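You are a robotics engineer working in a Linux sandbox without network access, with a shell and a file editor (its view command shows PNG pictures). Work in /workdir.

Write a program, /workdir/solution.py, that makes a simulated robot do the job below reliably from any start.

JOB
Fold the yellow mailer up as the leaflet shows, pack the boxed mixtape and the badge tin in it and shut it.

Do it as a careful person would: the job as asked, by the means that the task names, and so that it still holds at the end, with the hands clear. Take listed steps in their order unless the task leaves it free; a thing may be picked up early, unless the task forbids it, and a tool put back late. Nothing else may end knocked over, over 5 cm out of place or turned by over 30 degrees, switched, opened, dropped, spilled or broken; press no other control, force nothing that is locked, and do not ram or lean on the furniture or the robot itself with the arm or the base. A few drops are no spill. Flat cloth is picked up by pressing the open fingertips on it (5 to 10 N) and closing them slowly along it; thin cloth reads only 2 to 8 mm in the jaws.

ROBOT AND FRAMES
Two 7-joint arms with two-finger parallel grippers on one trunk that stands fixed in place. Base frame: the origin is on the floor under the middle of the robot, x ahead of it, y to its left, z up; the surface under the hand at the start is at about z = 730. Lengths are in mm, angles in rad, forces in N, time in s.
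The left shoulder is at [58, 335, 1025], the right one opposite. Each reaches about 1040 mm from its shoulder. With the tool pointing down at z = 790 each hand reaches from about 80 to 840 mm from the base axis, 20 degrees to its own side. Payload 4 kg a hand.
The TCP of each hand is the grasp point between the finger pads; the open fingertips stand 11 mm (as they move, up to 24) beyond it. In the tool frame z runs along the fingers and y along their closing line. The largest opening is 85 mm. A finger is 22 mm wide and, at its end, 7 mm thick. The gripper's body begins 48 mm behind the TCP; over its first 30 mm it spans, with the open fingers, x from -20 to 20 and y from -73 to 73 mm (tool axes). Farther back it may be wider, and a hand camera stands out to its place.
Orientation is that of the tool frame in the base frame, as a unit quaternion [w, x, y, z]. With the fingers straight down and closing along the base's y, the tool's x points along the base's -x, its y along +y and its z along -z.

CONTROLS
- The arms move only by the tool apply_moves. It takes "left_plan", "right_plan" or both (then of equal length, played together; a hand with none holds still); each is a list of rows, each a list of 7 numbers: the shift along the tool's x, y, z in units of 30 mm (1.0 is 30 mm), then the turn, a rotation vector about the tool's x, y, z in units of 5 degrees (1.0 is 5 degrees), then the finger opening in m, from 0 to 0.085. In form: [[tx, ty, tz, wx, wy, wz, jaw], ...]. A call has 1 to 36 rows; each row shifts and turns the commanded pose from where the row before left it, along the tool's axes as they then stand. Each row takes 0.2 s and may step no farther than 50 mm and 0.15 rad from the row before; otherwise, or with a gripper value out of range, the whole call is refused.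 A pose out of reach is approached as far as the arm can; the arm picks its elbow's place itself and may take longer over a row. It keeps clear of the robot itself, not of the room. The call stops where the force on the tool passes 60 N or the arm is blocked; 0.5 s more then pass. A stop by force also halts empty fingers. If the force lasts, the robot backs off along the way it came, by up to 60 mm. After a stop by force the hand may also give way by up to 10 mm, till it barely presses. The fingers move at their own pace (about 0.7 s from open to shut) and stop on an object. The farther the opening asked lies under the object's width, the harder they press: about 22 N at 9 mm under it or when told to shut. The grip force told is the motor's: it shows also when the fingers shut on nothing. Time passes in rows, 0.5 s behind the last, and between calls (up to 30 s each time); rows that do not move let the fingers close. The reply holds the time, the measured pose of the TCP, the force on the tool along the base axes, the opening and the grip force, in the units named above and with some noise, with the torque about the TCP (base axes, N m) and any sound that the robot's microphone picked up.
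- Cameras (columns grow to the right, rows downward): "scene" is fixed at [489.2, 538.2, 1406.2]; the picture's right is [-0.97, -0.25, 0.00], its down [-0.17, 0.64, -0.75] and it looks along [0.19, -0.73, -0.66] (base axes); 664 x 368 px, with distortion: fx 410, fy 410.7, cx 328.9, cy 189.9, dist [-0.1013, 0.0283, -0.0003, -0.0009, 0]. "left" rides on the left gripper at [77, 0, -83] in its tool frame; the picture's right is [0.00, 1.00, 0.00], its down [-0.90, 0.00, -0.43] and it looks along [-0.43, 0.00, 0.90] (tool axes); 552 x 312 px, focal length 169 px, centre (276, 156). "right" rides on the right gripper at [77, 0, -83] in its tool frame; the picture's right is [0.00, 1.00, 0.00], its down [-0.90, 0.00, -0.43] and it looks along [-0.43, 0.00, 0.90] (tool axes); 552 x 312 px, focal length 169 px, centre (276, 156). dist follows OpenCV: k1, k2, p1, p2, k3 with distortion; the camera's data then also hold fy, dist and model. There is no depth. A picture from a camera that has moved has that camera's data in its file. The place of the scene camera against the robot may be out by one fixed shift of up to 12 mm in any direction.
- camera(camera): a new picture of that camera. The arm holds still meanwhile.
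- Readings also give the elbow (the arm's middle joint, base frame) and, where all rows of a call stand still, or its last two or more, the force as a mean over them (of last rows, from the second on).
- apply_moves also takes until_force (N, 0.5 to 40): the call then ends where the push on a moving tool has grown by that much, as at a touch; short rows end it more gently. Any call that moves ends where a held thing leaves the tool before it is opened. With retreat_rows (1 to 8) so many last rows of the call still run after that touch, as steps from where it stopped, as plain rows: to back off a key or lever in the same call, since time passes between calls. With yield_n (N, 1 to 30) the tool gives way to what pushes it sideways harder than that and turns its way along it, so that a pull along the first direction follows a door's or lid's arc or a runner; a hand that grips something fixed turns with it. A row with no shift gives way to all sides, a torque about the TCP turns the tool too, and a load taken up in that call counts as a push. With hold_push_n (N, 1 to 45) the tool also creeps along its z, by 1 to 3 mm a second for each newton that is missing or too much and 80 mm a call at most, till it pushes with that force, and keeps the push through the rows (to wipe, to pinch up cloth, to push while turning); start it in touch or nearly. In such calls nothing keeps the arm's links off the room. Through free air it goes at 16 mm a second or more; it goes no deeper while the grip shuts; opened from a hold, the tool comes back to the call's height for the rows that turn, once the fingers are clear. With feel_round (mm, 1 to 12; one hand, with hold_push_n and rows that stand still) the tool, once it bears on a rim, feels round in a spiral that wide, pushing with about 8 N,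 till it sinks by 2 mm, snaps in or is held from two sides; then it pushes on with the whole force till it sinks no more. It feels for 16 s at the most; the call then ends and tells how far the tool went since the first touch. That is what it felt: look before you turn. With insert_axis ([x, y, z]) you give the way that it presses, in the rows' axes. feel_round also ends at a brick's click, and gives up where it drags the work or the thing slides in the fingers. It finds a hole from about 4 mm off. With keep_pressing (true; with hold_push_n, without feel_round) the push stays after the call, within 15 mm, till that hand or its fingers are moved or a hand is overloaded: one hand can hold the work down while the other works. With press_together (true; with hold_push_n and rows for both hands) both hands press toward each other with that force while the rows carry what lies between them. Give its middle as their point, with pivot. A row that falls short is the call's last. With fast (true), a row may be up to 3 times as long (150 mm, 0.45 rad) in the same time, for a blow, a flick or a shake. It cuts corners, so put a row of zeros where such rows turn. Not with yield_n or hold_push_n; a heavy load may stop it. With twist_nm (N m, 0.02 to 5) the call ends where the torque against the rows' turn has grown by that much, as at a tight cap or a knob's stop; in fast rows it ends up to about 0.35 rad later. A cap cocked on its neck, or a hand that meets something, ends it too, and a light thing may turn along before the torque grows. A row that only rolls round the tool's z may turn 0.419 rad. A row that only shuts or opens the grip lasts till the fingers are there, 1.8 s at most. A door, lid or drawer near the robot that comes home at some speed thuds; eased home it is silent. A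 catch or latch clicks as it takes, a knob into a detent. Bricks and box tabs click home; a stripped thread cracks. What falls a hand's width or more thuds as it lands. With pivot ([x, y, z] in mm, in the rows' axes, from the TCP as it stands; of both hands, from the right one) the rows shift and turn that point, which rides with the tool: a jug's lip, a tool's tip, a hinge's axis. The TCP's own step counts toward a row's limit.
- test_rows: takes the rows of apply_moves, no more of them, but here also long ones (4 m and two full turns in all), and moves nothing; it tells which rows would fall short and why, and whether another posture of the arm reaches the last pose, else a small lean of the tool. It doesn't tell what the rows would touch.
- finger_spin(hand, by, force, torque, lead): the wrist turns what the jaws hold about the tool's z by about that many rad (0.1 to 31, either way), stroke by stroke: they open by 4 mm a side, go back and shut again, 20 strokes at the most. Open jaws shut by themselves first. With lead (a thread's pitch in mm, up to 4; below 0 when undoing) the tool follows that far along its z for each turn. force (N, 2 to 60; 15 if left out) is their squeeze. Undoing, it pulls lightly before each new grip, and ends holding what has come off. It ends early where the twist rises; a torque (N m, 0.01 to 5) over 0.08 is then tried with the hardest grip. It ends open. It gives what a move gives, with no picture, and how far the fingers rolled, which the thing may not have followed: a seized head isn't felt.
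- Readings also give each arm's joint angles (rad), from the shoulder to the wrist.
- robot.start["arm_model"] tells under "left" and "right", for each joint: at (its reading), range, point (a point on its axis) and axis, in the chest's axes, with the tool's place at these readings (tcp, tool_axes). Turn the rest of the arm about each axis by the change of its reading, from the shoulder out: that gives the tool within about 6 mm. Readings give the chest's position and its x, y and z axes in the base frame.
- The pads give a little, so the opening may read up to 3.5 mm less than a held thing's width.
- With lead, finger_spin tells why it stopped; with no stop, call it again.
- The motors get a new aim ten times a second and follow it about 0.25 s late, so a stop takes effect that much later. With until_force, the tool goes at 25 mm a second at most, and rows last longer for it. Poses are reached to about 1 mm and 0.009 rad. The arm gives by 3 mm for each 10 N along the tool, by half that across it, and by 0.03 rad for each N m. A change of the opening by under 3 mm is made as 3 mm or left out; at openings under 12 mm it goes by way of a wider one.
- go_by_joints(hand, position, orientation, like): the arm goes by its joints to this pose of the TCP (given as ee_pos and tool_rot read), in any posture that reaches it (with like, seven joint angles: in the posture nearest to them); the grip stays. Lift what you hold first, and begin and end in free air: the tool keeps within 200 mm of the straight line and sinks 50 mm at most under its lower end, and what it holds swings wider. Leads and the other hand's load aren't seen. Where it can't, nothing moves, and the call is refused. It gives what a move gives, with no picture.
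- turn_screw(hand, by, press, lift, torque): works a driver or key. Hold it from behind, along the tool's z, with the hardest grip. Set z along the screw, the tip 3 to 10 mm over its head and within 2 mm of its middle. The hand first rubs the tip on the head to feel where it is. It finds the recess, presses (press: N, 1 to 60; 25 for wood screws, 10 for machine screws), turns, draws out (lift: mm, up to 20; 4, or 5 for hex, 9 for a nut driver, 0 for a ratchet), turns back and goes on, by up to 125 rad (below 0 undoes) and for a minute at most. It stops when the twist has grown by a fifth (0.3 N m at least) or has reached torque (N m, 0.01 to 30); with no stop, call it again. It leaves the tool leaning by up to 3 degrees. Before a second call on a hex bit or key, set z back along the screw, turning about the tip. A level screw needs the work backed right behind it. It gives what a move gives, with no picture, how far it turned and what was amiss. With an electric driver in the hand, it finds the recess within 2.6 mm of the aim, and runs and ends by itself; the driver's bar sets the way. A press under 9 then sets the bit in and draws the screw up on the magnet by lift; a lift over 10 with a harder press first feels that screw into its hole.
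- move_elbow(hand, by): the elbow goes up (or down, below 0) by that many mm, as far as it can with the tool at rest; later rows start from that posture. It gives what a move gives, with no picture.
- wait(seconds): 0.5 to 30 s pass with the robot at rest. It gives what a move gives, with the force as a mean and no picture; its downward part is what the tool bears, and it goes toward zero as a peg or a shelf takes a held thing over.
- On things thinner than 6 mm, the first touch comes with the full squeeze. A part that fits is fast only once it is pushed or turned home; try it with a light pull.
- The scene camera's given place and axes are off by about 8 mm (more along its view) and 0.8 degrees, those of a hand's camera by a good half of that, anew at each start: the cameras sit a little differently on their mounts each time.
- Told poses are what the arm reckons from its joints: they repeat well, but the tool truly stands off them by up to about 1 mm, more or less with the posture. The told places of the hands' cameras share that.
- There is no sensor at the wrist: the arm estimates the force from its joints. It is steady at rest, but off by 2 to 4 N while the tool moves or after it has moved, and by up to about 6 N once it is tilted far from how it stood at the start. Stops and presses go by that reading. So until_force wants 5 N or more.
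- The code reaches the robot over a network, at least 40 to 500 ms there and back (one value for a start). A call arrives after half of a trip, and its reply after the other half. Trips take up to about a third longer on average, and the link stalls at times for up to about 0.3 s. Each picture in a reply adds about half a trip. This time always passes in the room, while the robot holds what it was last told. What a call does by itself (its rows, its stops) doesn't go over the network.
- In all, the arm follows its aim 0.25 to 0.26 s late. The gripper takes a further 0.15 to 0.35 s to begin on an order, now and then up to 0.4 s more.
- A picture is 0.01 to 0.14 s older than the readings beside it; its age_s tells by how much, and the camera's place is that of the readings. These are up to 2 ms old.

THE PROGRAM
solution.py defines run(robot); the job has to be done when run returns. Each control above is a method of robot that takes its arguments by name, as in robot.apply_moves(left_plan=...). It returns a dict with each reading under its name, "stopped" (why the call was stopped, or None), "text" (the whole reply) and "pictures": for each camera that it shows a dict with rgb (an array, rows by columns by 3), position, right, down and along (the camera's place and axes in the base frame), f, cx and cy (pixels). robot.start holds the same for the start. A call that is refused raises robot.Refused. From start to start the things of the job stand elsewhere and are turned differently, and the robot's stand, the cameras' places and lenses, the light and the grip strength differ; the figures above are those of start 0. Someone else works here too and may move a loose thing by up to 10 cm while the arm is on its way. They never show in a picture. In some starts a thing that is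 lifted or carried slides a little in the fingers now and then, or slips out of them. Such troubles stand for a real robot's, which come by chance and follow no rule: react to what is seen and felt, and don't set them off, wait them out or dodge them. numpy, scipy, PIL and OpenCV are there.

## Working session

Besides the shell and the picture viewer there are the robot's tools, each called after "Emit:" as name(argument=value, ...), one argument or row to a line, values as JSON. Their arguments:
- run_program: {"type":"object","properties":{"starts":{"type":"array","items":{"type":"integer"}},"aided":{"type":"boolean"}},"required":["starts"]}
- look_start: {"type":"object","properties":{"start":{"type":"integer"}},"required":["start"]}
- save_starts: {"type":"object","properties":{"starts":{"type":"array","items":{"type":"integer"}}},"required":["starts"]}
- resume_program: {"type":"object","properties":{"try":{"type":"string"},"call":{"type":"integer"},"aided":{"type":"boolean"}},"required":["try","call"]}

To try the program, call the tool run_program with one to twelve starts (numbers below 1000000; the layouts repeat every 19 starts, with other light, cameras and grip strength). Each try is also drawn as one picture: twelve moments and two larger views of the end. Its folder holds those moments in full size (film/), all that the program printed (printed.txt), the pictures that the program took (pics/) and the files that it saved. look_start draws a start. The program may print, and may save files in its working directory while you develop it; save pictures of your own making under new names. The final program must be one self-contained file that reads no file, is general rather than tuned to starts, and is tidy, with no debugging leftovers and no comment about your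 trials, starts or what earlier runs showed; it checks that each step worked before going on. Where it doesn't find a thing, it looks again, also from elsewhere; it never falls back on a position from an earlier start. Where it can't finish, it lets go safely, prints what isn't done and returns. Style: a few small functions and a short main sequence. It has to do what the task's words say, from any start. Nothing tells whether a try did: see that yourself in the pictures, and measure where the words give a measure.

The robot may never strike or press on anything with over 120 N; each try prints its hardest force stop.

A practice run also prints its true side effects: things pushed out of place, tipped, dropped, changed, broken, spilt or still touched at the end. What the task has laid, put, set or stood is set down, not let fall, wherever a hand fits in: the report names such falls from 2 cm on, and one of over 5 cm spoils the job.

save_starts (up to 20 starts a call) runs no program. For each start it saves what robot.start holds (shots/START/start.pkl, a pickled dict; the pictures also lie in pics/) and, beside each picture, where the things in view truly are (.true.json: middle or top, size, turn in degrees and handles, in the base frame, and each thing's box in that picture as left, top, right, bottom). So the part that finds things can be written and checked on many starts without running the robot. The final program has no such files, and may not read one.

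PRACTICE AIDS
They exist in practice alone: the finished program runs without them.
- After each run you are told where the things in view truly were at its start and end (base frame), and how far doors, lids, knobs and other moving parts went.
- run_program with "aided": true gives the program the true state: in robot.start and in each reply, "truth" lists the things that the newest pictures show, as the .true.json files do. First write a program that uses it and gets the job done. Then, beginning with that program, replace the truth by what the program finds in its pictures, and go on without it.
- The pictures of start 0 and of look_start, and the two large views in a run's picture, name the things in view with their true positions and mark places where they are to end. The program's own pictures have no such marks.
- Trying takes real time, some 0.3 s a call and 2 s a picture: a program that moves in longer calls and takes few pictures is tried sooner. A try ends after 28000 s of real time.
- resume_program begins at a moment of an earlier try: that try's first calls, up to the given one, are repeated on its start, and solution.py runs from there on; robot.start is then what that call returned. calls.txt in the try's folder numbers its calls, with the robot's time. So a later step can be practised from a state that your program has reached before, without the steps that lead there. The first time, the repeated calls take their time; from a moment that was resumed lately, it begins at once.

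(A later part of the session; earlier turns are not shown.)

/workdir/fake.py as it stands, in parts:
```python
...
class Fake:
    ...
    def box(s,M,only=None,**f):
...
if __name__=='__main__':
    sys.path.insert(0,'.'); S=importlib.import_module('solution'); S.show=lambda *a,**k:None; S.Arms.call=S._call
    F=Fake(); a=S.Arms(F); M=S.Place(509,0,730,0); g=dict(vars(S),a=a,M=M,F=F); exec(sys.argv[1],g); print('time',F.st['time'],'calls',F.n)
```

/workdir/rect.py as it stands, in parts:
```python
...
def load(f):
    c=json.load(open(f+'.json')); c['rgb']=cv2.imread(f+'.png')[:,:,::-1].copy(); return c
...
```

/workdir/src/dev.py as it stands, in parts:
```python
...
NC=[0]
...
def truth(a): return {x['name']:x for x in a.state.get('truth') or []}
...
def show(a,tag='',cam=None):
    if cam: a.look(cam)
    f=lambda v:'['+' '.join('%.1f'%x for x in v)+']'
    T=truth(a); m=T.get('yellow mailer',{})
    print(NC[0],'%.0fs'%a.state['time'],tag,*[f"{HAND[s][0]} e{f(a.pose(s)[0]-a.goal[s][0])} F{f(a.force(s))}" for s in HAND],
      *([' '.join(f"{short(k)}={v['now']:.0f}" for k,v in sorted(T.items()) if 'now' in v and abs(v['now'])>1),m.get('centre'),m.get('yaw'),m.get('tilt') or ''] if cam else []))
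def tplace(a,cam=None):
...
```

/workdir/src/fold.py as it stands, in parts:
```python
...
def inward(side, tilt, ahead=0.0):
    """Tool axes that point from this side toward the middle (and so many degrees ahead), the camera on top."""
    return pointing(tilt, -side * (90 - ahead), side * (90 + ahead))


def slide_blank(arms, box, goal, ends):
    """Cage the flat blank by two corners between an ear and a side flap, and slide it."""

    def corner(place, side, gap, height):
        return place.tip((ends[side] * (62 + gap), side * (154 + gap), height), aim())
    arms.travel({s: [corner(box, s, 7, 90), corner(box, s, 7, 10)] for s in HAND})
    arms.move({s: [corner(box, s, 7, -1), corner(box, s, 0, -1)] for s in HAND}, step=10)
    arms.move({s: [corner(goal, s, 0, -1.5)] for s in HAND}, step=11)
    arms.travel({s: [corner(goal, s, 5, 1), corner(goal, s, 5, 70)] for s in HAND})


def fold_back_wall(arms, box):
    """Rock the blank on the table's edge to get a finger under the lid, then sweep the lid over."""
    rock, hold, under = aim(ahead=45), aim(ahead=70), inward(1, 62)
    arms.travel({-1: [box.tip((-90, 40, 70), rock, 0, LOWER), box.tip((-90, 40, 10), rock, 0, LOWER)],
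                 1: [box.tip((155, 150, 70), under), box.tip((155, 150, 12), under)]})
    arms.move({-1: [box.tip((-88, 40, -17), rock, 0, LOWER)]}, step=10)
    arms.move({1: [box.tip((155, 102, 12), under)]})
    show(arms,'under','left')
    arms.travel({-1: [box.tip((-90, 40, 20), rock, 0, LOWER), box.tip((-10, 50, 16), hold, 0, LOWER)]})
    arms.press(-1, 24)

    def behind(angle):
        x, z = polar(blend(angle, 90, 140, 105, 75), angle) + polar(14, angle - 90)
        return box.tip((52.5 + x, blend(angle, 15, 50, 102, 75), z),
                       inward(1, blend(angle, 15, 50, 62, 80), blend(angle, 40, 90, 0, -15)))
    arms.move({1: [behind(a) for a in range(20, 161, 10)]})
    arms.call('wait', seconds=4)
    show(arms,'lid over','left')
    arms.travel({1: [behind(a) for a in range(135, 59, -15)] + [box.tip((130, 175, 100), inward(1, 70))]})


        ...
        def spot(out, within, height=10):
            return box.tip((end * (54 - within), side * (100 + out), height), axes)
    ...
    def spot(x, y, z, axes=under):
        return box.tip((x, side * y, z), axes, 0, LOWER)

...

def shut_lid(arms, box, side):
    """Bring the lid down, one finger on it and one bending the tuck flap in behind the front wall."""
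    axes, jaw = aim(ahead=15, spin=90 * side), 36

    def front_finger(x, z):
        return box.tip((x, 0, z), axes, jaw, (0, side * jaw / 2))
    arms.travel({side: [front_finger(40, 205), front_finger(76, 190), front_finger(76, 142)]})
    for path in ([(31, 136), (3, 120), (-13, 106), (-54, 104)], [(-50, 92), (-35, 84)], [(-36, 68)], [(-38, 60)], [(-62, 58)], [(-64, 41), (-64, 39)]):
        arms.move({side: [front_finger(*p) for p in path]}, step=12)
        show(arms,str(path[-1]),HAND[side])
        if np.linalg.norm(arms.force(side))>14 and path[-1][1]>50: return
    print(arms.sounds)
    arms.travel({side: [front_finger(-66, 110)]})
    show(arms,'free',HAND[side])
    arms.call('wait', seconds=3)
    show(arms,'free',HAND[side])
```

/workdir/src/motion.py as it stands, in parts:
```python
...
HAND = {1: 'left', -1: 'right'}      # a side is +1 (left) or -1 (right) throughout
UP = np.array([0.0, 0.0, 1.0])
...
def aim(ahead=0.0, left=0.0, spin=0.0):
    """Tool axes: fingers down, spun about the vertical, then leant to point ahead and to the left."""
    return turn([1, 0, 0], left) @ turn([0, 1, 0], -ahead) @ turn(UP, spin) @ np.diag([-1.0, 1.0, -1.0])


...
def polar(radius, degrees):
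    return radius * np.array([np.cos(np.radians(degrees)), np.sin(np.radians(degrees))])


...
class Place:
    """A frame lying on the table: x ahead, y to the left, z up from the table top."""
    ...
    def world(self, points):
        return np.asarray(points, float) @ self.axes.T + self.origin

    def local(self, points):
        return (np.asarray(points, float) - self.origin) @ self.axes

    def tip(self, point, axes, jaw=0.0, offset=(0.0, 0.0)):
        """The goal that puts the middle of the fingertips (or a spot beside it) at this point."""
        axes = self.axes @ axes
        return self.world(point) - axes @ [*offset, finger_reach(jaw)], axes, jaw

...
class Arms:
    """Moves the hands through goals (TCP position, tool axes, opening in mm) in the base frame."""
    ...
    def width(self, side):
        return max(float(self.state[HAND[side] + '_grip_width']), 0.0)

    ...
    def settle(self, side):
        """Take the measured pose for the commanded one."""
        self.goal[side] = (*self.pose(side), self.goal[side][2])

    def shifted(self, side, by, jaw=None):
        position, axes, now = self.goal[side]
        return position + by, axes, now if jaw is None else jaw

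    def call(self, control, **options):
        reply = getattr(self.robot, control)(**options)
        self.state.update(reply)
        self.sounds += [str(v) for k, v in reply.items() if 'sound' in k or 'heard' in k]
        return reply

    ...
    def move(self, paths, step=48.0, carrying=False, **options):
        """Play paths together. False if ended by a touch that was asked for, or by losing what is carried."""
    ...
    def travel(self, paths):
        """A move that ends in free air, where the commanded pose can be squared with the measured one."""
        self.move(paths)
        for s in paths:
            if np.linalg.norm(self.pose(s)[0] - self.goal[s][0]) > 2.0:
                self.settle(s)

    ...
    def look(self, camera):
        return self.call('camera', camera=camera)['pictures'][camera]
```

View /workdir/v/a.png

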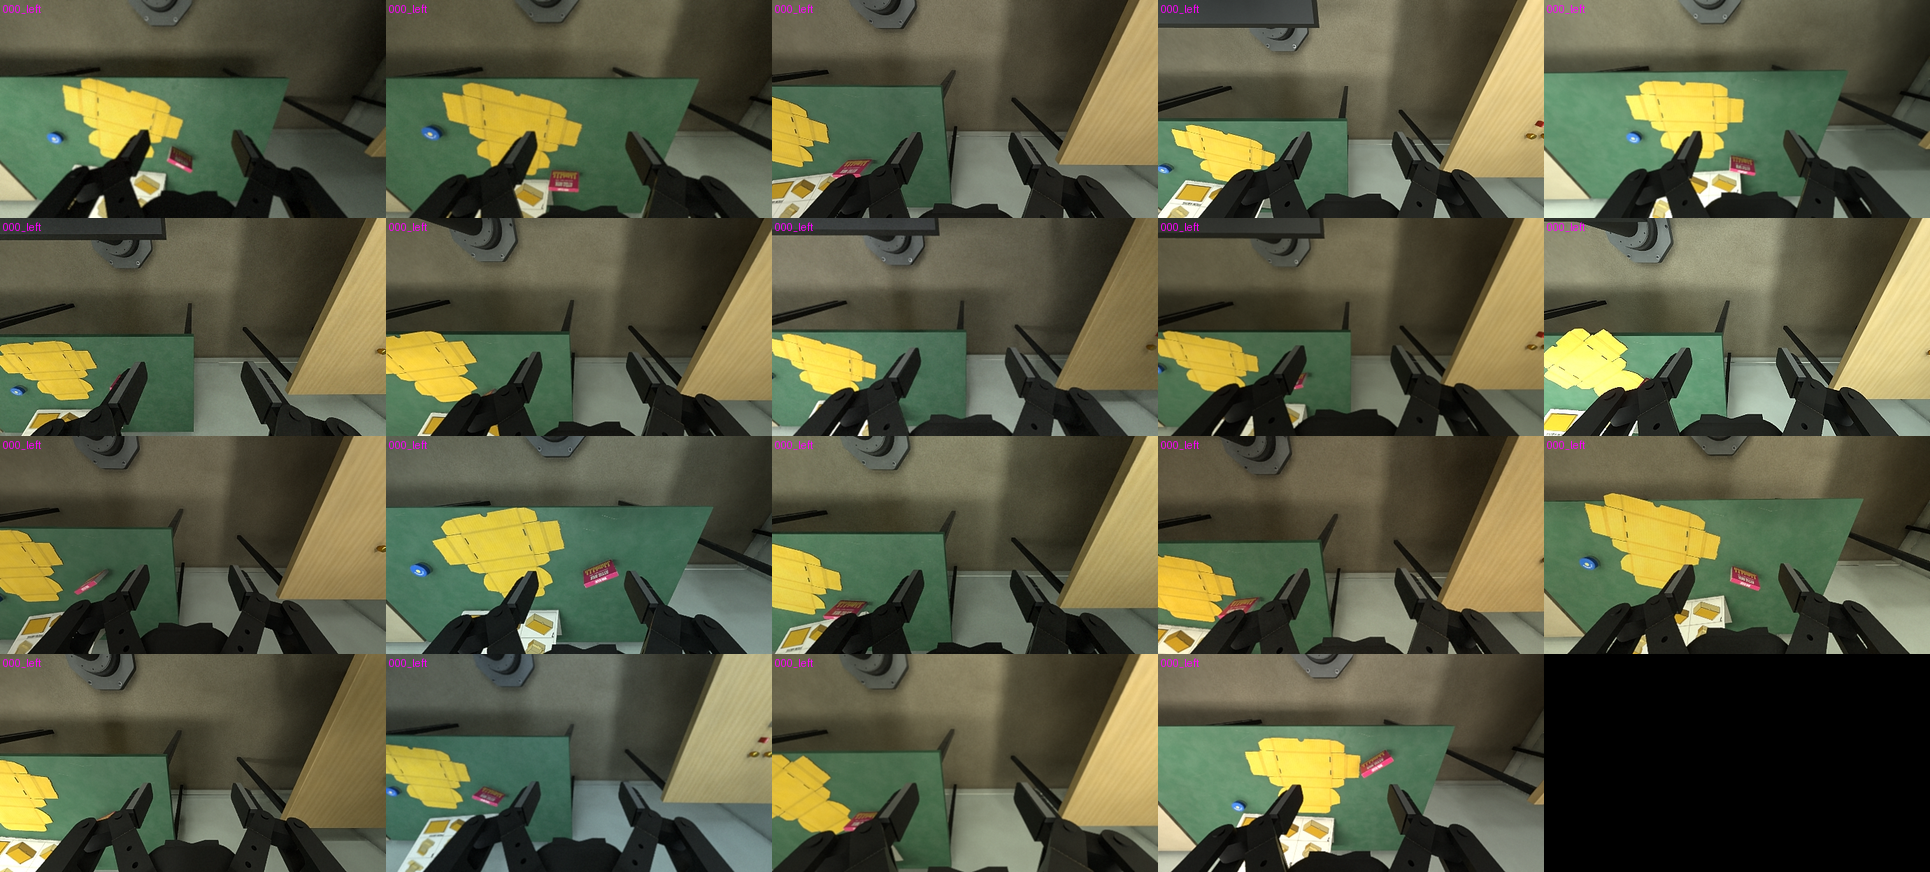

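```bash
cd /workdir; python3 - <<'E'
import pickle,json,numpy as np
from scipy.spatial.transform import Rotation as R
np.set_printoptions(precision=0,suppress=True,linewidth=200)
for s in range(19):
    st=pickle.load(open(f'shots/{s}/start.pkl','rb')); out=[]
    for h in('left','right'):
        c=st['pictures'][h]; w,x,y,z=st[h+'_tool_rot']; A=R.from_quat([x,y,z,w]).as_matrix(); p=np.array(st[h+'_ee_pos'])
        al=np.array(c['along'])@A
        out+=[p,(np.array(c['position'])-p)@A,round(float(np.degrees(np.arctan2(-al[0],al[2])))),round(c['f']),c['rgb'].shape[:2] if s==0 else '', 'dist' in c or '', round(float(np.degrees(np.arctan2(-A[1,0],-A[0,0]))))]
    T={}
    for cam in('scene','left','right'):
        for t in json.load(open(f'shots/{s}/pics/000_{cam}.true.json'))['things']: T[t['name']]=t
    g=lambda n:(T[n]['centre'][:2],T[n]['yaw']) if n in T else None
    print(s,*out[:7],'|',*out[7:],g('yellow mailer'),g('boxed mixtape'),g('badge tin')[0],{n for n in T if 'mailer' not in n}-{'boxed mixtape','badge tin'} or '')
E
```

```text
0 [ 491.  232. 1030.] [ 78.   0. -81.] 25 169 (312, 552)  0 | [ 497. -220.  987.] [ 77.   1. -83.] 25 169 (312, 552)  0 ([620.0, -14.0], -109.0) ([807.0, 185.0], -126.0) [719.0, -310.0] 
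1 [495. 224. 978.] [ 77.   1. -82.] 26 169   0 | [ 486. -244. 1004.] [ 76.   0. -82.] 26 169   0 ([623.0, 18.0], -105.0) ([864.0, 165.0], -95.0) [657.0, -257.0] 
2 [ 464.  576. 1012.] [ 77.  -0. -82.] 25 169   0 | [ 253. -616. 1062.] [ 77.   1. -82.] 25 169   0 ([594.0, -140.0], -111.0) ([813.0, 123.0], -87.0) [763.0, -424.0] 
3 [ 316.  566. 1049.] [ 77.  -0. -82.] 25 169   0 | [ 396. -661.  969.] [ 77.   1. -82.] 25 169   0 ([634.0, 4.0], -110.0) ([691.0, 276.0], -58.0) [747.0, -341.0] 
4 [ 510.  188. 1040.] [ 76.   0. -82.] 26 169   0 | [ 507. -196. 1049.] [ 77.  -1. -82.] 26 169   0 ([619.0, -1.0], -93.0) ([876.0, 204.0], -106.0) [735.0, -231.0] 
5 [ 335.  546. 1065.] [ 77.  -1. -81.] 25 169   0 | [ 534. -330.  995.] [ 78.   0. -83.] 25 169   0 ([609.0, -90.0], -86.0) ([705.0, 257.0], -105.0) [773.0, -296.0] 
6 [370. 687. 997.] [ 78.  -0. -82.] 26 169   0 | [ 532. -111. 1018.] [ 77.   1. -82.] 26 169   0 ([587.0, 86.0], -81.0) ([788.0, 279.0], -55.0) [688.0, -223.0] 
7 [ 338.  541. 1062.] [ 78.  -0. -82.] 25 169   0 | [ 484. -248. 1065.] [ 77.   1. -82.] 25 169   0 ([625.0, -74.0], -111.0) ([701.0, 240.0], -92.0) [713.0, -391.0] 
8 [ 334.  546. 1071.] [ 77.   1. -81.] 25 169   0 | [ 502. -329. 1009.] [ 76.   0. -82.] 25 169   0 ([603.0, -83.0], -104.0) ([728.0, 288.0], -72.0) [664.0, -338.0] 
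9 [ 357.  699. 1003.] [ 77.  -0. -82.] 26 169   0 | [535. -94. 984.] [ 78.   0. -82.] 26 169   0 ([605.0, 107.0], -59.0) ([720.0, 364.0], -123.0) [741.0, -242.0] 
10 [ 436.  619. 1032.] [ 77.   1. -82.] 25 169   0 | [ 368. -688.  995.] [ 77.   0. -83.] 25 169   0 ([597.0, -98.0], -87.0) ([690.0, 230.0], -59.0) [811.0, -270.0] 
11 [ 517.  167. 1000.] [ 77.  -0. -82.] 25 169   0 | [ 352. -699. 1020.] [ 78.   0. -82.] 25 169   0 ([602.0, -96.0], -81.0) ([692.0, 231.0], -63.0) [694.0, -392.0] 
12 [436. 618. 999.] [ 77.  -1. -82.] 25 169   0 | [ 518. -353.  982.] [ 78.   0. -82.] 25 169   0 ([608.0, -48.0], -109.0) ([788.0, 155.0], -94.0) [786.0, -362.0] 
13 [408. 651. 994.] [ 76.  -0. -81.] 25 169   0 | [ 553. -294.  973.] [ 78.  -1. -82.] 26 169   0 ([624.0, -3.0], -103.0) ([741.0, 224.0], -82.0) [744.0, -261.0] 
14 [ 532.  113. 1023.] [ 77.  -0. -82.] 26 169   0 | [ 498. -364.  973.] [ 77.   0. -82.] 25 169   0 ([592.0, -153.0], -106.0) ([754.0, 142.0], -115.0) [696.0, -424.0] 
15 [422. 632. 990.] [ 76.   0. -82.] 25 169   0 | [ 381. -676.  992.] [ 77.  -0. -82.] 26 169   0 ([592.0, -73.0], -95.0) ([755.0, 283.0], -61.0) [788.0, -279.0] 
16 [ 452.  595. 1112.] [ 78.  -0. -82.] 25 169   0 | [ 553. -306.  992.] [ 77.   1. -82.] 25 169   0 ([632.0, -134.0], -97.0) ([764.0, 164.0], -118.0) [759.0, -337.0] 
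17 [ 424.  632. 1007.] [ 77.   0. -82.] 26 169   0 | [ 489. -238. 1028.] [ 76.  -0. -83.] 26 169   0 ([635.0, -37.0], -60.0) ([747.0, 249.0], -87.0) [643.0, -361.0] 
18 [ 505.  200. 1049.] [ 76.   1. -81.] 26 169   0 | [ 412. -646. 1008.] [ 77.  -1. -83.] 25 169   0 ([628.0, 31.0], -92.0) ([604.0, 289.0], -55.0) [822.0, -286.0] 
```

```bash
cd /workdir; python3 - <<'E'
import pickle,json,numpy as np
np.set_printoptions(precision=2,suppress=True,linewidth=200)
for s in range(19):
    st=pickle.load(open(f'shots/{s}/start.pkl','rb'))
    T={t['name']:t for cam in('scene','left','right') for t in json.load(open(f'shots/{s}/pics/000_{cam}.true.json'))['things']}
    print(s,np.array(st['left_joint angles']),np.array(st['right_joint angles']),st['left_grip_width'],st['chest position'],T['yellow mailer']['centre'][2],T['badge tin']['centre'][2],round(st['pictures']['left']['f'],1))
print([ (j['range']) for j in st['arm_model']['left']['joints']] if 'joints' in st['arm_model']['left'] else st['arm_model']['left'])
print(T['boxed mixtape'],T['badge tin'])
E
cat kin.py
```

```text
0 [-0.39  0.5  -0.98  1.48  0.42  1.38  2.54] [-0.36  0.57 -0.98  1.54  0.49  1.29  2.45] 85.2 [0.2, 0.1, 1025.0] 731.0 740.0 168.8
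1 [-0.17  0.46 -0.61  1.58  0.28  1.19  2.65] [-0.4   0.49 -0.91  1.56  0.4   1.29  2.57] 85.2 [0.1, -0.2, 1024.8] 731.0 740.0 168.8
2 [-0.16  0.45  0.61  1.45 -0.26  1.32 -2.35] [-1.04  0.1  -0.07  1.71  0.01  1.34 -2.17] 85.1 [0.0, 0.1, 1024.6] 731.0 740.0 168.8
3 [-0.65  0.11  0.11  1.74 -0.01  1.3  -2.38] [-0.74  0.45  0.06  1.53 -0.03  1.16 -2.33] 85.3 [-0.0, 0.0, 1024.8] 731.0 740.0 168.8
4 [-0.1   0.48 -0.65  1.36  0.28  1.4   2.6 ] [-0.22  0.51 -0.85  1.35  0.38  1.45  2.53] 85.1 [-0.0, -0.0, 1024.9] 731.0 740.0 168.8
5 [-0.44  0.1   0.26  1.7  -0.02  1.35 -2.44] [-0.62  0.69 -1.14  1.45  0.62  1.4   2.61] 85.2 [-0.1, 0.1, 1024.8] 731.0 740.0 168.8
6 [-0.94  0.44 -0.13  1.46  0.06  1.24 -2.33] [ 0.08  0.61 -0.67  1.22  0.37  1.42  2.44] 85.3 [0.1, -0.1, 1024.8] 731.0 740.0 168.8
7 [-0.42  0.1   0.26  1.71 -0.03  1.34 -2.46] [-0.54  0.57 -1.26  1.42  0.54  1.53  2.45] 85.0 [0.1, -0.0, 1024.7] 731.0 740.0 168.8
8 [-0.44  0.09  0.26  1.68 -0.02  1.37 -2.44] [-0.72  0.67 -1.28  1.52  0.65  1.43  2.55] 85.1 [-0.1, 0.1, 1024.8] 731.0 740.0 168.8
9 [-0.91  0.43 -0.02  1.45  0.01  1.26 -2.25] [ 0.18  0.63 -0.51  1.26  0.3   1.33  2.46] 85.2 [-0.0, -0.0, 1024.8] 731.0 740.0 168.8
10 [-0.37  0.42  0.44  1.4  -0.18  1.36 -2.32] [-0.97  0.44 -0.17  1.47  0.08  1.24 -2.34] 85.1 [-0.2, 0.1, 1024.8] 731.0 740.0 168.8
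11 [-0.03  0.53 -0.61  1.4   0.3   1.31  2.55] [-0.98  0.41 -0.12  1.42  0.05  1.31 -2.28] 85.1 [0.0, 0.1, 1024.7] 731.0 740.0 168.8
12 [-0.48  0.43  0.27  1.47 -0.12  1.25 -2.38] [ 0.69  0.67  1.28  1.58 -0.65  1.39 -2.49] 85.2 [0.0, 0.2, 1024.7] 731.0 740.0 168.8
13 [-0.7   0.43  0.08  1.48 -0.04  1.23 -2.36] [-0.5   0.74 -1.09  1.41  0.65  1.38  2.55] 85.0 [0.0, 0.1, 1024.9] 731.0 740.0 168.8
14 [ 0.13  0.58 -0.55  1.22  0.3   1.42  2.49] [ 0.71  0.65  1.32  1.66 -0.65  1.35 -2.43] 85.2 [-0.0, -0.0, 1024.8] 731.0 740.0 168.8
15 [-0.52  0.43  0.28  1.5  -0.12  1.23 -2.33] [-0.81  0.43  0.02  1.48 -0.01  1.23 -2.31] 85.0 [-0.1, 0.2, 1024.9] 731.0 740.0 168.8
16 [-0.3   0.4   0.48  1.17 -0.18  1.61 -2.4 ] [-0.52  0.71 -1.08  1.38  0.63  1.41  2.59] 85.2 [-0.1, -0.1, 1024.8] 731.0 740.0 168.8
17 [-0.56  0.42  0.21  1.45 -0.09  1.28 -2.37] [-0.46  0.55 -1.1   1.49  0.49  1.4   2.48] 85.0 [-0.2, -0.0, 1024.9] 731.0 740.0 168.8
18 [-0.23  0.5  -0.86  1.36  0.38  1.44  2.53] [-0.6   0.42  0.2   1.45 -0.08  1.28 -2.33] 85.3 [0.1, 0.1, 1025.0] 731.0 740.0 168.8
{'at': [-0.23405, 0.50492, -0.85696, 1.35979, 0.37717, 1.44304, 2.53509], 'range': [[-3.05433, 3.05433], [-2.19911, 2.19911], [-3.05433, 3.05433], [0.03491, 2.53073], [-3.05433, 3.05433], [-2.04204, 2.04204], [-3.05433, 3.05433]], 'point': [[60.0, 330.0, -128.4], [58.8, 335.2, 0.0], [156.3, 365.0, 184.1], [252.1, 383.6, 370.6], [418.9, 260.7, 346.6], [505.1, 200.6, 333.2], [505.1, 200.4, 165.7]], 'axis': [[0.0, 0.0, -1.0], [-0.232, 0.9727, 0.0], [0.4705, 0.1122, 0.8752], [0.4917, 0.7903, -0.3656], [0.815, -0.5655, -0.1264], [0.57, 0.8216, -0.0003], [0.0006, -0.0008, -1.0]], 'slides': [False, False, False, False, False, False, False], 'tcp': [505.2, 200.2, 23.7], 'tool_axes': [[-1.0, 0.0, -0.0006], [0.0, 1.0, -0.0008], [0.0006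, -0.0008, -1.0]]}
{'name': 'boxed mixtape', 'centre': [604.0, 289.0, 764.0], 'size': [109.0, 69.0, 17.0], 'yaw': -55.0, 'tilt': 90, 'foot_top_z': [730.0, 799.0]} {'name': 'badge tin', 'centre': [822.0, -286.0, 740.0], 'size': [50.0, 50.0, 21.0], 'yaw': -93.0, 'tilt': 0, 'foot_top_z': [730.0, 751.0]}
import numpy as np,pickle
from scipy.spatial.transform import Rotation as Rot
from scipy.optimize import least_squares
st=pickle.load(open('/workdir/shots/0/start.pkl','rb'))
AM=st['arm_model']; CH=np.array(st['chest position'])
def rodr(a,t):
    K=np.array([[0,-a[2],a[1]],[a[2],0,-a[0]],[-a[1],a[0],0]]); return np.eye(3)+np.sin(t)*K+(1-np.cos(t))*K@K
def fk(h,q,full=False):
    m=AM[h]; R=np.eye(3); t=np.zeros(3); pts=[];ax=[]
    for i in range(7):
        a=np.array(m['axis'][i]);a=a/np.linalg.norm(a); p=np.array(m['point'][i])
        pts.append(R@p+t+CH); ax.append(R@a)
        Ri=rodr(a,q[i]-m['at'][i]); t=t+R@(p-Ri@p); R=R@Ri
    p=R@m['tcp']+t+CH; Rt=R@np.array(m['tool_axes']).T
    return (p,Rt,np.array(pts),np.array(ax)) if full else (p,Rt)
def ik(h,p,R,q0=None,n=60):
    m=AM[h]; q=np.array(m['at'] if q0 is None else q0,float); lo,hi=np.array(m['range']).T
    for it in range(n):
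        pp,RR,pts,ax=fk(h,q,True)
        e=np.r_[(p-pp)/300,Rot.from_matrix(R@RR.T).as_rotvec()]
        if np.linalg.norm(e)<1e-3: break
        J=np.vstack([np.cross(ax,pp-pts).T/300,ax.T]); w=np.ones(7)
        for k in range(3):
            Jw=J*w; dq=w*(Jw.T@np.linalg.solve(Jw@Jw.T+1e-3*np.eye(6),e))
            bad=((q>=hi-0.02)&(dq>0))|((q<=lo+0.02)&(dq<0))
            if not bad.any(): break
            w[bad]=0
        dq*=min(1,0.3/np.abs(dq).max()); q=np.clip(q+dq,lo+0.02,hi-0.02)
    return q,np.linalg.norm(e)
if __name__=='__main__':
    np.set_printoptions(precision=2,suppress=True,linewidth=150)
    print(fk('right',[0.305, 1.049, -0.59, 0.328, 0.375, 2.051, 2.599]))
    from lib import *
    np.set_printoptions(precision=2,suppress=True,linewidth=150)
    # for TCP places, the largest tilt of the tool z toward each compass direction (right arm)
    for p in ([520,0,750],[620,0,750],[620,-150,750],[620,150,750],[720,0,750],[800,0,750],[880,0,750],[520,-200,750]):
        out=[]
        for az in range(0,360,45):
            best=None;q=None
            for t in range(0,95,10):
                d=np.array([np.cos(np.radians(az)),np.sin(np.radians(az)),0])
                R=rot(np.cross([0,0,-1],d),t)@DOWN
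                AM['right']['range'][6]=[-9,9]
                q,e=ik('right',np.array(p,float),R,q)
                if e>2e-3:
                    if best is not None: break
                else: best=t
            out.append(best)
        print(p,dict(zip(range(0,360,45),out)))
```

```bash
cd /workdir; cat t3.py t4.py t5.py t6.py | head -80; grep -n "" runs/023_start4/printed.txt | cut -c1-260 | head -20; head -40 runs/029_start4/calls.txt | tr '\n' ';'
```

```text
def run(robot):
    a=Arms(robot); M=tplace(a); V=aim()
    G=Place(544,0,730,0)
    a.travel({s:[M.tip((72,s*165,90),V),M.tip((72,s*165,10),V)] for s in HAND}); show(a,'beside')
    for z in (6,4,3,2,1,0,-1,-2):
        a.move({s:[M.tip((72,s*165,z),V)]*2 for s in HAND}); show(a,'z%d'%z)
    print([a.width(s) for s in HAND],[a.tips(s) for s in HAND])
    a.move({s:[M.tip((72,s*165,0),V)]*2 for s in HAND})
    for x in (66,62,58,50,40):
        a.move({s:[M.tip((x,s*165,0),V)] for s in HAND},step=5); show(a,'x%d'%x,'left')
    a.move({s:[M.tip((0,s*165,0),V)] for s in HAND},step=12); show(a,'x0','left')
def run(robot):
    a=Arms(robot); M=tplace(a)
    slide_blank(a,M,Place(509,0,730,0),{1:1,-1:1}); M=tplace(a,'left'); print(M.origin,M.yaw)
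    if abs(M.origin[0]-509)>8: return
    fold_back_wall(a,M); M=tplace(a)
    fold_front_wall(a,M); M=tplace(a)
    fold_ears(a,M,-1); M=tplace(a)
def run(robot):
    a=Arms(robot); M=tplace(a)
    leave_floor(a,M,1); hold_floor(a,M,1); show(a,'held')
    roll_side(a,M,-1)
def run(robot):
    a=Arms(robot); M=tplace(a,'left')
    a.goal[-1]=(*a.pose(-1),0.0); a.goal[1]=(*a.pose(1),0.0)
    fold_front_wall(a,M); M=tplace(a)
    fold_ears(a,M,-1); M=tplace(a)
    straighten_walls(a,M,-1); M=tplace(a)
    leave_floor(a,M,1); hold_floor(a,M,1); show(a,'held','right')
    roll_side(a,M,-1)
1:[510.  -1. 730.] 0.4874671693269504
2:9 13s under l e[0.2 0.7 0.4] F[-0.2 1.7 -0.6] r e[0.9 -0.3 0.2] F[-0.3 -0.8 0.8]  [508.0, -1.0, 739.0] -90.0 17
3:15 26s lid over l e[6.8 0.9 9.6] F[13.4 0.3 16.8] r e[-0.3 -0.5 -0.5] F[-6.7 -6.1 23.8] back=152 LBe=-46 Lwing=8 lid=-7 RBe=-49 tuck flap=-6 [506.0, -3.0, 731.0] -92.0 
4:20 38s held l e[0.0 0.0 0.0] F[-9.8 6.2 32.4] r e[-0.4 0.1 0.2] F[-0.8 -1.5 0.1]
5:23 47s front over l e[4.8 -2.5 -0.1] F[-2.8 3.2 30.8] r e[-1.1 -0.1 9.3] F[-9.3 -3.0 16.5] back=85 front=150 LBe=-22 LFe=-42 Lwing=8 lid=1 RBe=-24 RFe=-42 [516.0, -31.0, 731.0] -94.0 
6:25 50s front rest l e[4.9 -2.6 0.0] F[-3.4 3.3 31.5] r e[-0.6 0.1 0.6] F[-0.1 -0.7 -0.5] back=85 front=86 LBe=-22 LFe=-19 Lwing=8 lid=1 RFe=-19 tuck flap=-1 [516.0, -31.0, 731.0] -94.0 
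7:28 58s ear rest l e[5.7 -0.4 0.0] F[-1.9 5.7 32.9] r e[-0.3 0.6 0.7] F[1.2 0.2 -0.4] back=85 front=80 LBe=-22 LFe=-19 Lwing=8 RBe=-24 RFe=85 [516.0, -28.0, 731.0] -95.0 
8:31 63s ear rest l e[7.6 0.6 -0.1] F[-1.1 5.6 31.9] r e[0.1 0.6 0.6] F[0.0 0.2 0.8] back=77 front=76 LBe=-22 LFe=-19 Lwing=8 RBe=77 RFe=66 [522.0, -27.0, 731.0] -92.0 
1 2.3 s apply_moves;2 3.5 s apply_moves;3 6.2 s apply_moves;4 7.4 s apply_moves;5 7.5 s camera;6 11.1 s apply_moves;7 12.2 s apply_moves;8 13.2 s apply_moves;9 13.2 s camera;10 14.8 s apply_moves;11 16.3 s apply_moves;12 17.9 s apply_moves;13 21.4 s apply_moves;14 26.0 s wait;15 26.1 s camera;16 29.2 s apply_moves;17 29.3 s camera;18 33.1 s apply_moves;19 34.4 s apply_moves;20 36.0 s apply_moves;21 37.5 s apply_moves;22 39.0 s apply_moves;23 43.0 s apply_moves;24 47.5 s wait;25 47.6 s camera;26 50.1 s apply_moves;27 55.6 s apply_moves;28 57.9 s apply_moves;29 58.0 s camera;30 62.0 s apply_moves;31 63.5 s apply_moves;32 63.6 s camera;33 69.8 s apply_moves;34 73.0 s apply_moves;35 73.1 s camera;36 74.9 s apply_moves;37 77.6 s apply_moves;38 78.9 s apply_moves;39 80.5 s apply_moves;40 80.5 s camera;
```

```bash
cd /workdir; python3 - <<'E'
s=open('src/fold.py').read()
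i=s.index('def slide_blank'); j=s.index('def fold_back_wall')
s=s[:i]+'''def slide_blank(arms, box, goal):
    """Cage the flat blank by two corners between an ear and a side flap, and slide it."""
    ends = {s: 1 if box.local(goal.world((0, s * 154, 0)))[0] < 1 or goal.local(box.world((0, s * 154, 0)))[0] > -1 else -1 for s in HAND}

    def corner(place, side, gap, height):
        axes = aim(ahead=10 if ends[side] > 0 else 0, spin=90 * side)
        return place.tip((ends[side] * (51 + gap), side * (158 + gap), height), axes, 0, (0, 7 * side * ends[side]))
    arms.travel({s: [corner(box, s, 7, 110), corner(box, s, 7, 10)] for s in HAND})
    arms.move({s: [corner(box, s, 7, -1), corner(box, s, 0, -1)] for s in HAND}, step=10)
    between = [Place(*(box.origin + k * (goal.origin - box.origin)), box.yaw + k * (goal.yaw - box.yaw))
               for k in (0.25, 0.5, 0.75, 1)]
    arms.move({s: [corner(place, s, 0, -1.5) for place in between] for s in HAND}, step=14)
    arms.travel({s: [corner(goal, s, 5, 1), corner(goal, s, 5, 70)] for s in HAND})


'''+s[j:]
i=s.index('def shut_lid')
s=s[:i]+'''def shut_lid(arms, box, side):
    """Bring the lid down, one finger on it and one bending the tuck flap in behind the front wall."""
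    axes, jaw = aim(ahead=15, spin=90 * side), 36

    def front_finger(*points):
        return [box.tip((x, 0, z), axes, jaw, (0, side * jaw / 2)) for x, z in points]
    arms.travel({side: front_finger((40, 205), (76, 190), (76, 142))})
    arms.move({side: front_finger((31, 136), (3, 120), (-13, 106), (-54, 104), (-54, 104), (-50, 92), (-35, 84),
                                  (-35, 84), (-36, 68), (-38, 60))}, step=12)
    show(arms,'tuck in',HAND[side])
    arms.move({side: front_finger((-62, 58), (-62, 58), (-64, 41), (-64, 38), (-64, 38))}, step=12)
    show(arms,'lid down',HAND[side])
    arms.travel({side: front_finger((-66, 110))})
'''
open('src/fold.py','w').write(s)
E
cat > src/pack.py <<'E'


# ---------------------------------------------------------------- the things to pack

TAPE, TIN = (69.0, 109.0, 17.0), (50.0, 50.0, 21.0)
POSTURE = [-0.15, 0.5, -0.75, 1.36, 0.33, 1.42, 2.4]      # leaves the wrist room to turn its camera inward


def within_reach(side, goal):
    wrist = goal[0] - 309 * goal[1][:, 2]
    return np.linalg.norm(wrist - (58, 335 * side, 1025)) < 705


def take_standing(arms, tape):
    """Grip the upright mixtape by its faces. Far away the hand leans, and the mixtape tips into its jaws."""
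    def grip(tilt, jaw, back=0.0):
        x, z = polar(8.5, tilt) + polar(44 + back, 90 + tilt)
        return *tape.tip((x - 8.5, 0, z), aim(ahead=tilt, spin=90), 17)[:2], jaw
    tilt = next((t for t in range(0, 28, 3) if within_reach(1, grip(t, 0))), None)
    arms.travel({1: [grip(tilt, 85, 110), grip(tilt, 85, 70)]})
    snap(arms,1,'over tape')
    arms.move({1: [grip(tilt, 85)] * 2 + [grip(tilt, 0)] * 6}, step=20)
    show(arms,'gripped'); print(tilt, arms.width(1))
    return arms.move({1: [arms.shifted(1, 18 * UP)]}, carrying=True)


def lay_down(arms, spot):
    """Lean the mixtape far over on its lower edge, and let it sink flat with the opening finger."""
    def leaning(tilt, lift, jaw=0.0, back=0.0):
        x, z = polar(8.5, tilt) + polar(44 + back, 90 + tilt)
        return *spot.tip((x + 34, 0, z + lift), aim(ahead=tilt, spin=90), 17)[:2], jaw
    arms.move({1: [leaning(20, 18), leaning(58, 10)]}, step=35, carrying=True)
    arms.move({1: [leaning(58, 0)]}, step=5, carrying=True, until_force=6)
    show(arms,'leaning','left')
    arms.move({1: [leaning(58, 0, 36)] * 3 + [leaning(58, -2, 36, 45)]}, step=10)
    arms.travel({1: [leaning(58, 40, 85, 60), spot.tip((0, 0, 120), aim(spin=90), 85)]})
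    snap(arms,1,'laid')


def survey(arms):
    for s in HAND:
        x, y, z, w = Rotation.from_matrix(aim(ahead=20, spin=10 * s)).as_quat()
        arms.call('go_by_joints', hand=HAND[s], position=[510, 180 * s, 1050], orientation=[w, x, y, z], like=POSTURE)
        arms.settle(s)
    print([arms.state[HAND[s] + '_joint angles'] for s in HAND])
    arms.travel({s: [arms.shifted(s, 0 * UP, 0)] for s in HAND})
    for s in HAND: snap(arms,s,'survey1')
    arms.travel({s: [(np.array([600, 300 * s, 1000.0]), inward(s, 45), 0)] for s in HAND})
    for s in HAND: snap(arms,s,'survey2')
    print([arms.state[HAND[s] + '_joint angles'] for s in HAND])


def watch(box, side):
    return box.tip((-20, side * 170, 215), inward(side, 35))
E
cat >> src/dev.py <<'E'
import pickle
def snap(a,side,tag):
    p=a.look(HAND[side]); pickle.dump(dict(p,truth=a.state.get('truth'),side=side,tag=tag,width=a.width(side)),open('snap_%03d_%s_%s.pkl'%(NC[0]+100*(a.robot.start['time']>1),HAND[side][0],tag.replace(' ','_')),'wb'))
    SEEN.update(truth(a))
SEEN={}
def tthing(name):
    t=SEEN[name]; return Place(*t['centre'][:2],730,(t['yaw']+180)%180-90)
E
cat > mk.sh <<'E'
#!/bin/bash
cd /workdir; cat src/motion.py src/model.py src/dev.py src/fold.py src/pack.py "$@" > solution.py
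E
cat > t9.py <<'E'
def run(robot):
    a=Arms(robot); survey(a); M=tplace(a)
    take_standing(a,tthing('boxed mixtape')); lay_down(a,Place(640,390,730,0))
    print({k:SEEN['boxed mixtape'][k] for k in('centre','yaw','tilt')})
    G=Place(509,0,730,0); slide_blank(a,M,G)
    print([a.state[HAND[s] + '_joint angles'] for s in HAND])
    a.travel({s:[watch(G,s)] for s in HAND})
    for s in HAND: snap(a,s,'slid')
    M=tplace(a); print(M.origin,M.yaw)
E
./mk.sh t9.py; python3 fake.py "
S.snap=lambda *a:None
for m,t in (((605,107,31),(720,364,-33)),((594,-140,-21),(813,123,3)),((635,-37,30),(876,204,-16)),((628,31,-2),(604,289,35))):
    print(m); take_standing(a,Place(*t[:2],730,t[2])); lay_down(a,Place(640,390,730,0)); slide_blank(a,Place(*m[:2],730,m[2]),M); a.travel({s:[watch(M,s)] for s in HAND})
"
```

```text
Traceback (most recent call last):
  File "/workdir/fake.py", line 76, in <module>
    F=Fake(); a=S.Arms(F); M=S.Place(509,0,730,0); g=dict(vars(S),a=a,M=M,F=F); exec(sys.argv[1],g); print('time',F.st['time'],'calls',F.n)
                                                                                ~~~~^^^^^^^^^^^^^^^
  File "<string>", line 2, in <module>
NameError: name 'S' is not defined
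```

```bash
cd /workdir; sed -i 's/S.show=lambda \*a,\*\*k:None;/S.show=S.snap=lambda *a,**k:None;/' fake.py; python3 fake.py "
for m,t in (((605,107,31),(720,364,-33)),((594,-140,-21),(813,123,3)),((635,-37,30),(876,204,-16)),((628,31,-2),(604,289,35))):
    print(m); take_standing(a,Place(*t[:2],730,t[2])); lay_down(a,Place(640,390,730,0)); slide_blank(a,Place(*m[:2],730,m[2]),M); a.travel({s:[watch(M,s)] for s in HAND})
"
```

```text
(605, 107, 31)
0 0.0
7 lay_down 494 {'left near': 256.0}
9 slide_blank 278 {'left table': -1.0, 'right table': -1.0}
10 slide_blank 281 {'left table': -1.5, 'right table': -1.5}
11 slide_blank 282 {'left table': 1.0, 'right table': 1.0}
(594, -140, -21)
15 0.0
19 lay_down 494 {'left near': 256.0}
21 slide_blank 278 {'left table': -1.0, 'right table': -1.0}
22 slide_blank 281 {'left table': -1.5, 'right table': -1.5}
23 slide_blank 282 {'left table': 1.0, 'right table': 1.0}
(635, -37, 30)
21 0.0
31 lay_down 494 {'left near': 256.0}
33 slide_blank 278 {'left table': -1.0, 'right table': -1.0}
34 slide_blank 281 {'left table': -1.5, 'right table': -1.5}
35 slide_blank 282 {'left table': 1.0, 'right table': 1.0}
(628, 31, -2)
0 0.0
43 lay_down 494 {'left near': 256.0}
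45 slide_blank 278 {'left table': -1.0, 'right table': -1.0}
46 slide_blank 281 {'left table': -1.5, 'right table': -1.5}
47 slide_blank 282 {'left table': 1.0, 'right table': 1.0}
time 103.79999999999998 calls 48
```

```bash
cd /workdir; sed -i 's/Place(640,390/Place(675,390/' t9.py; ./mk.sh t9.py
```

```text
(no output)
```

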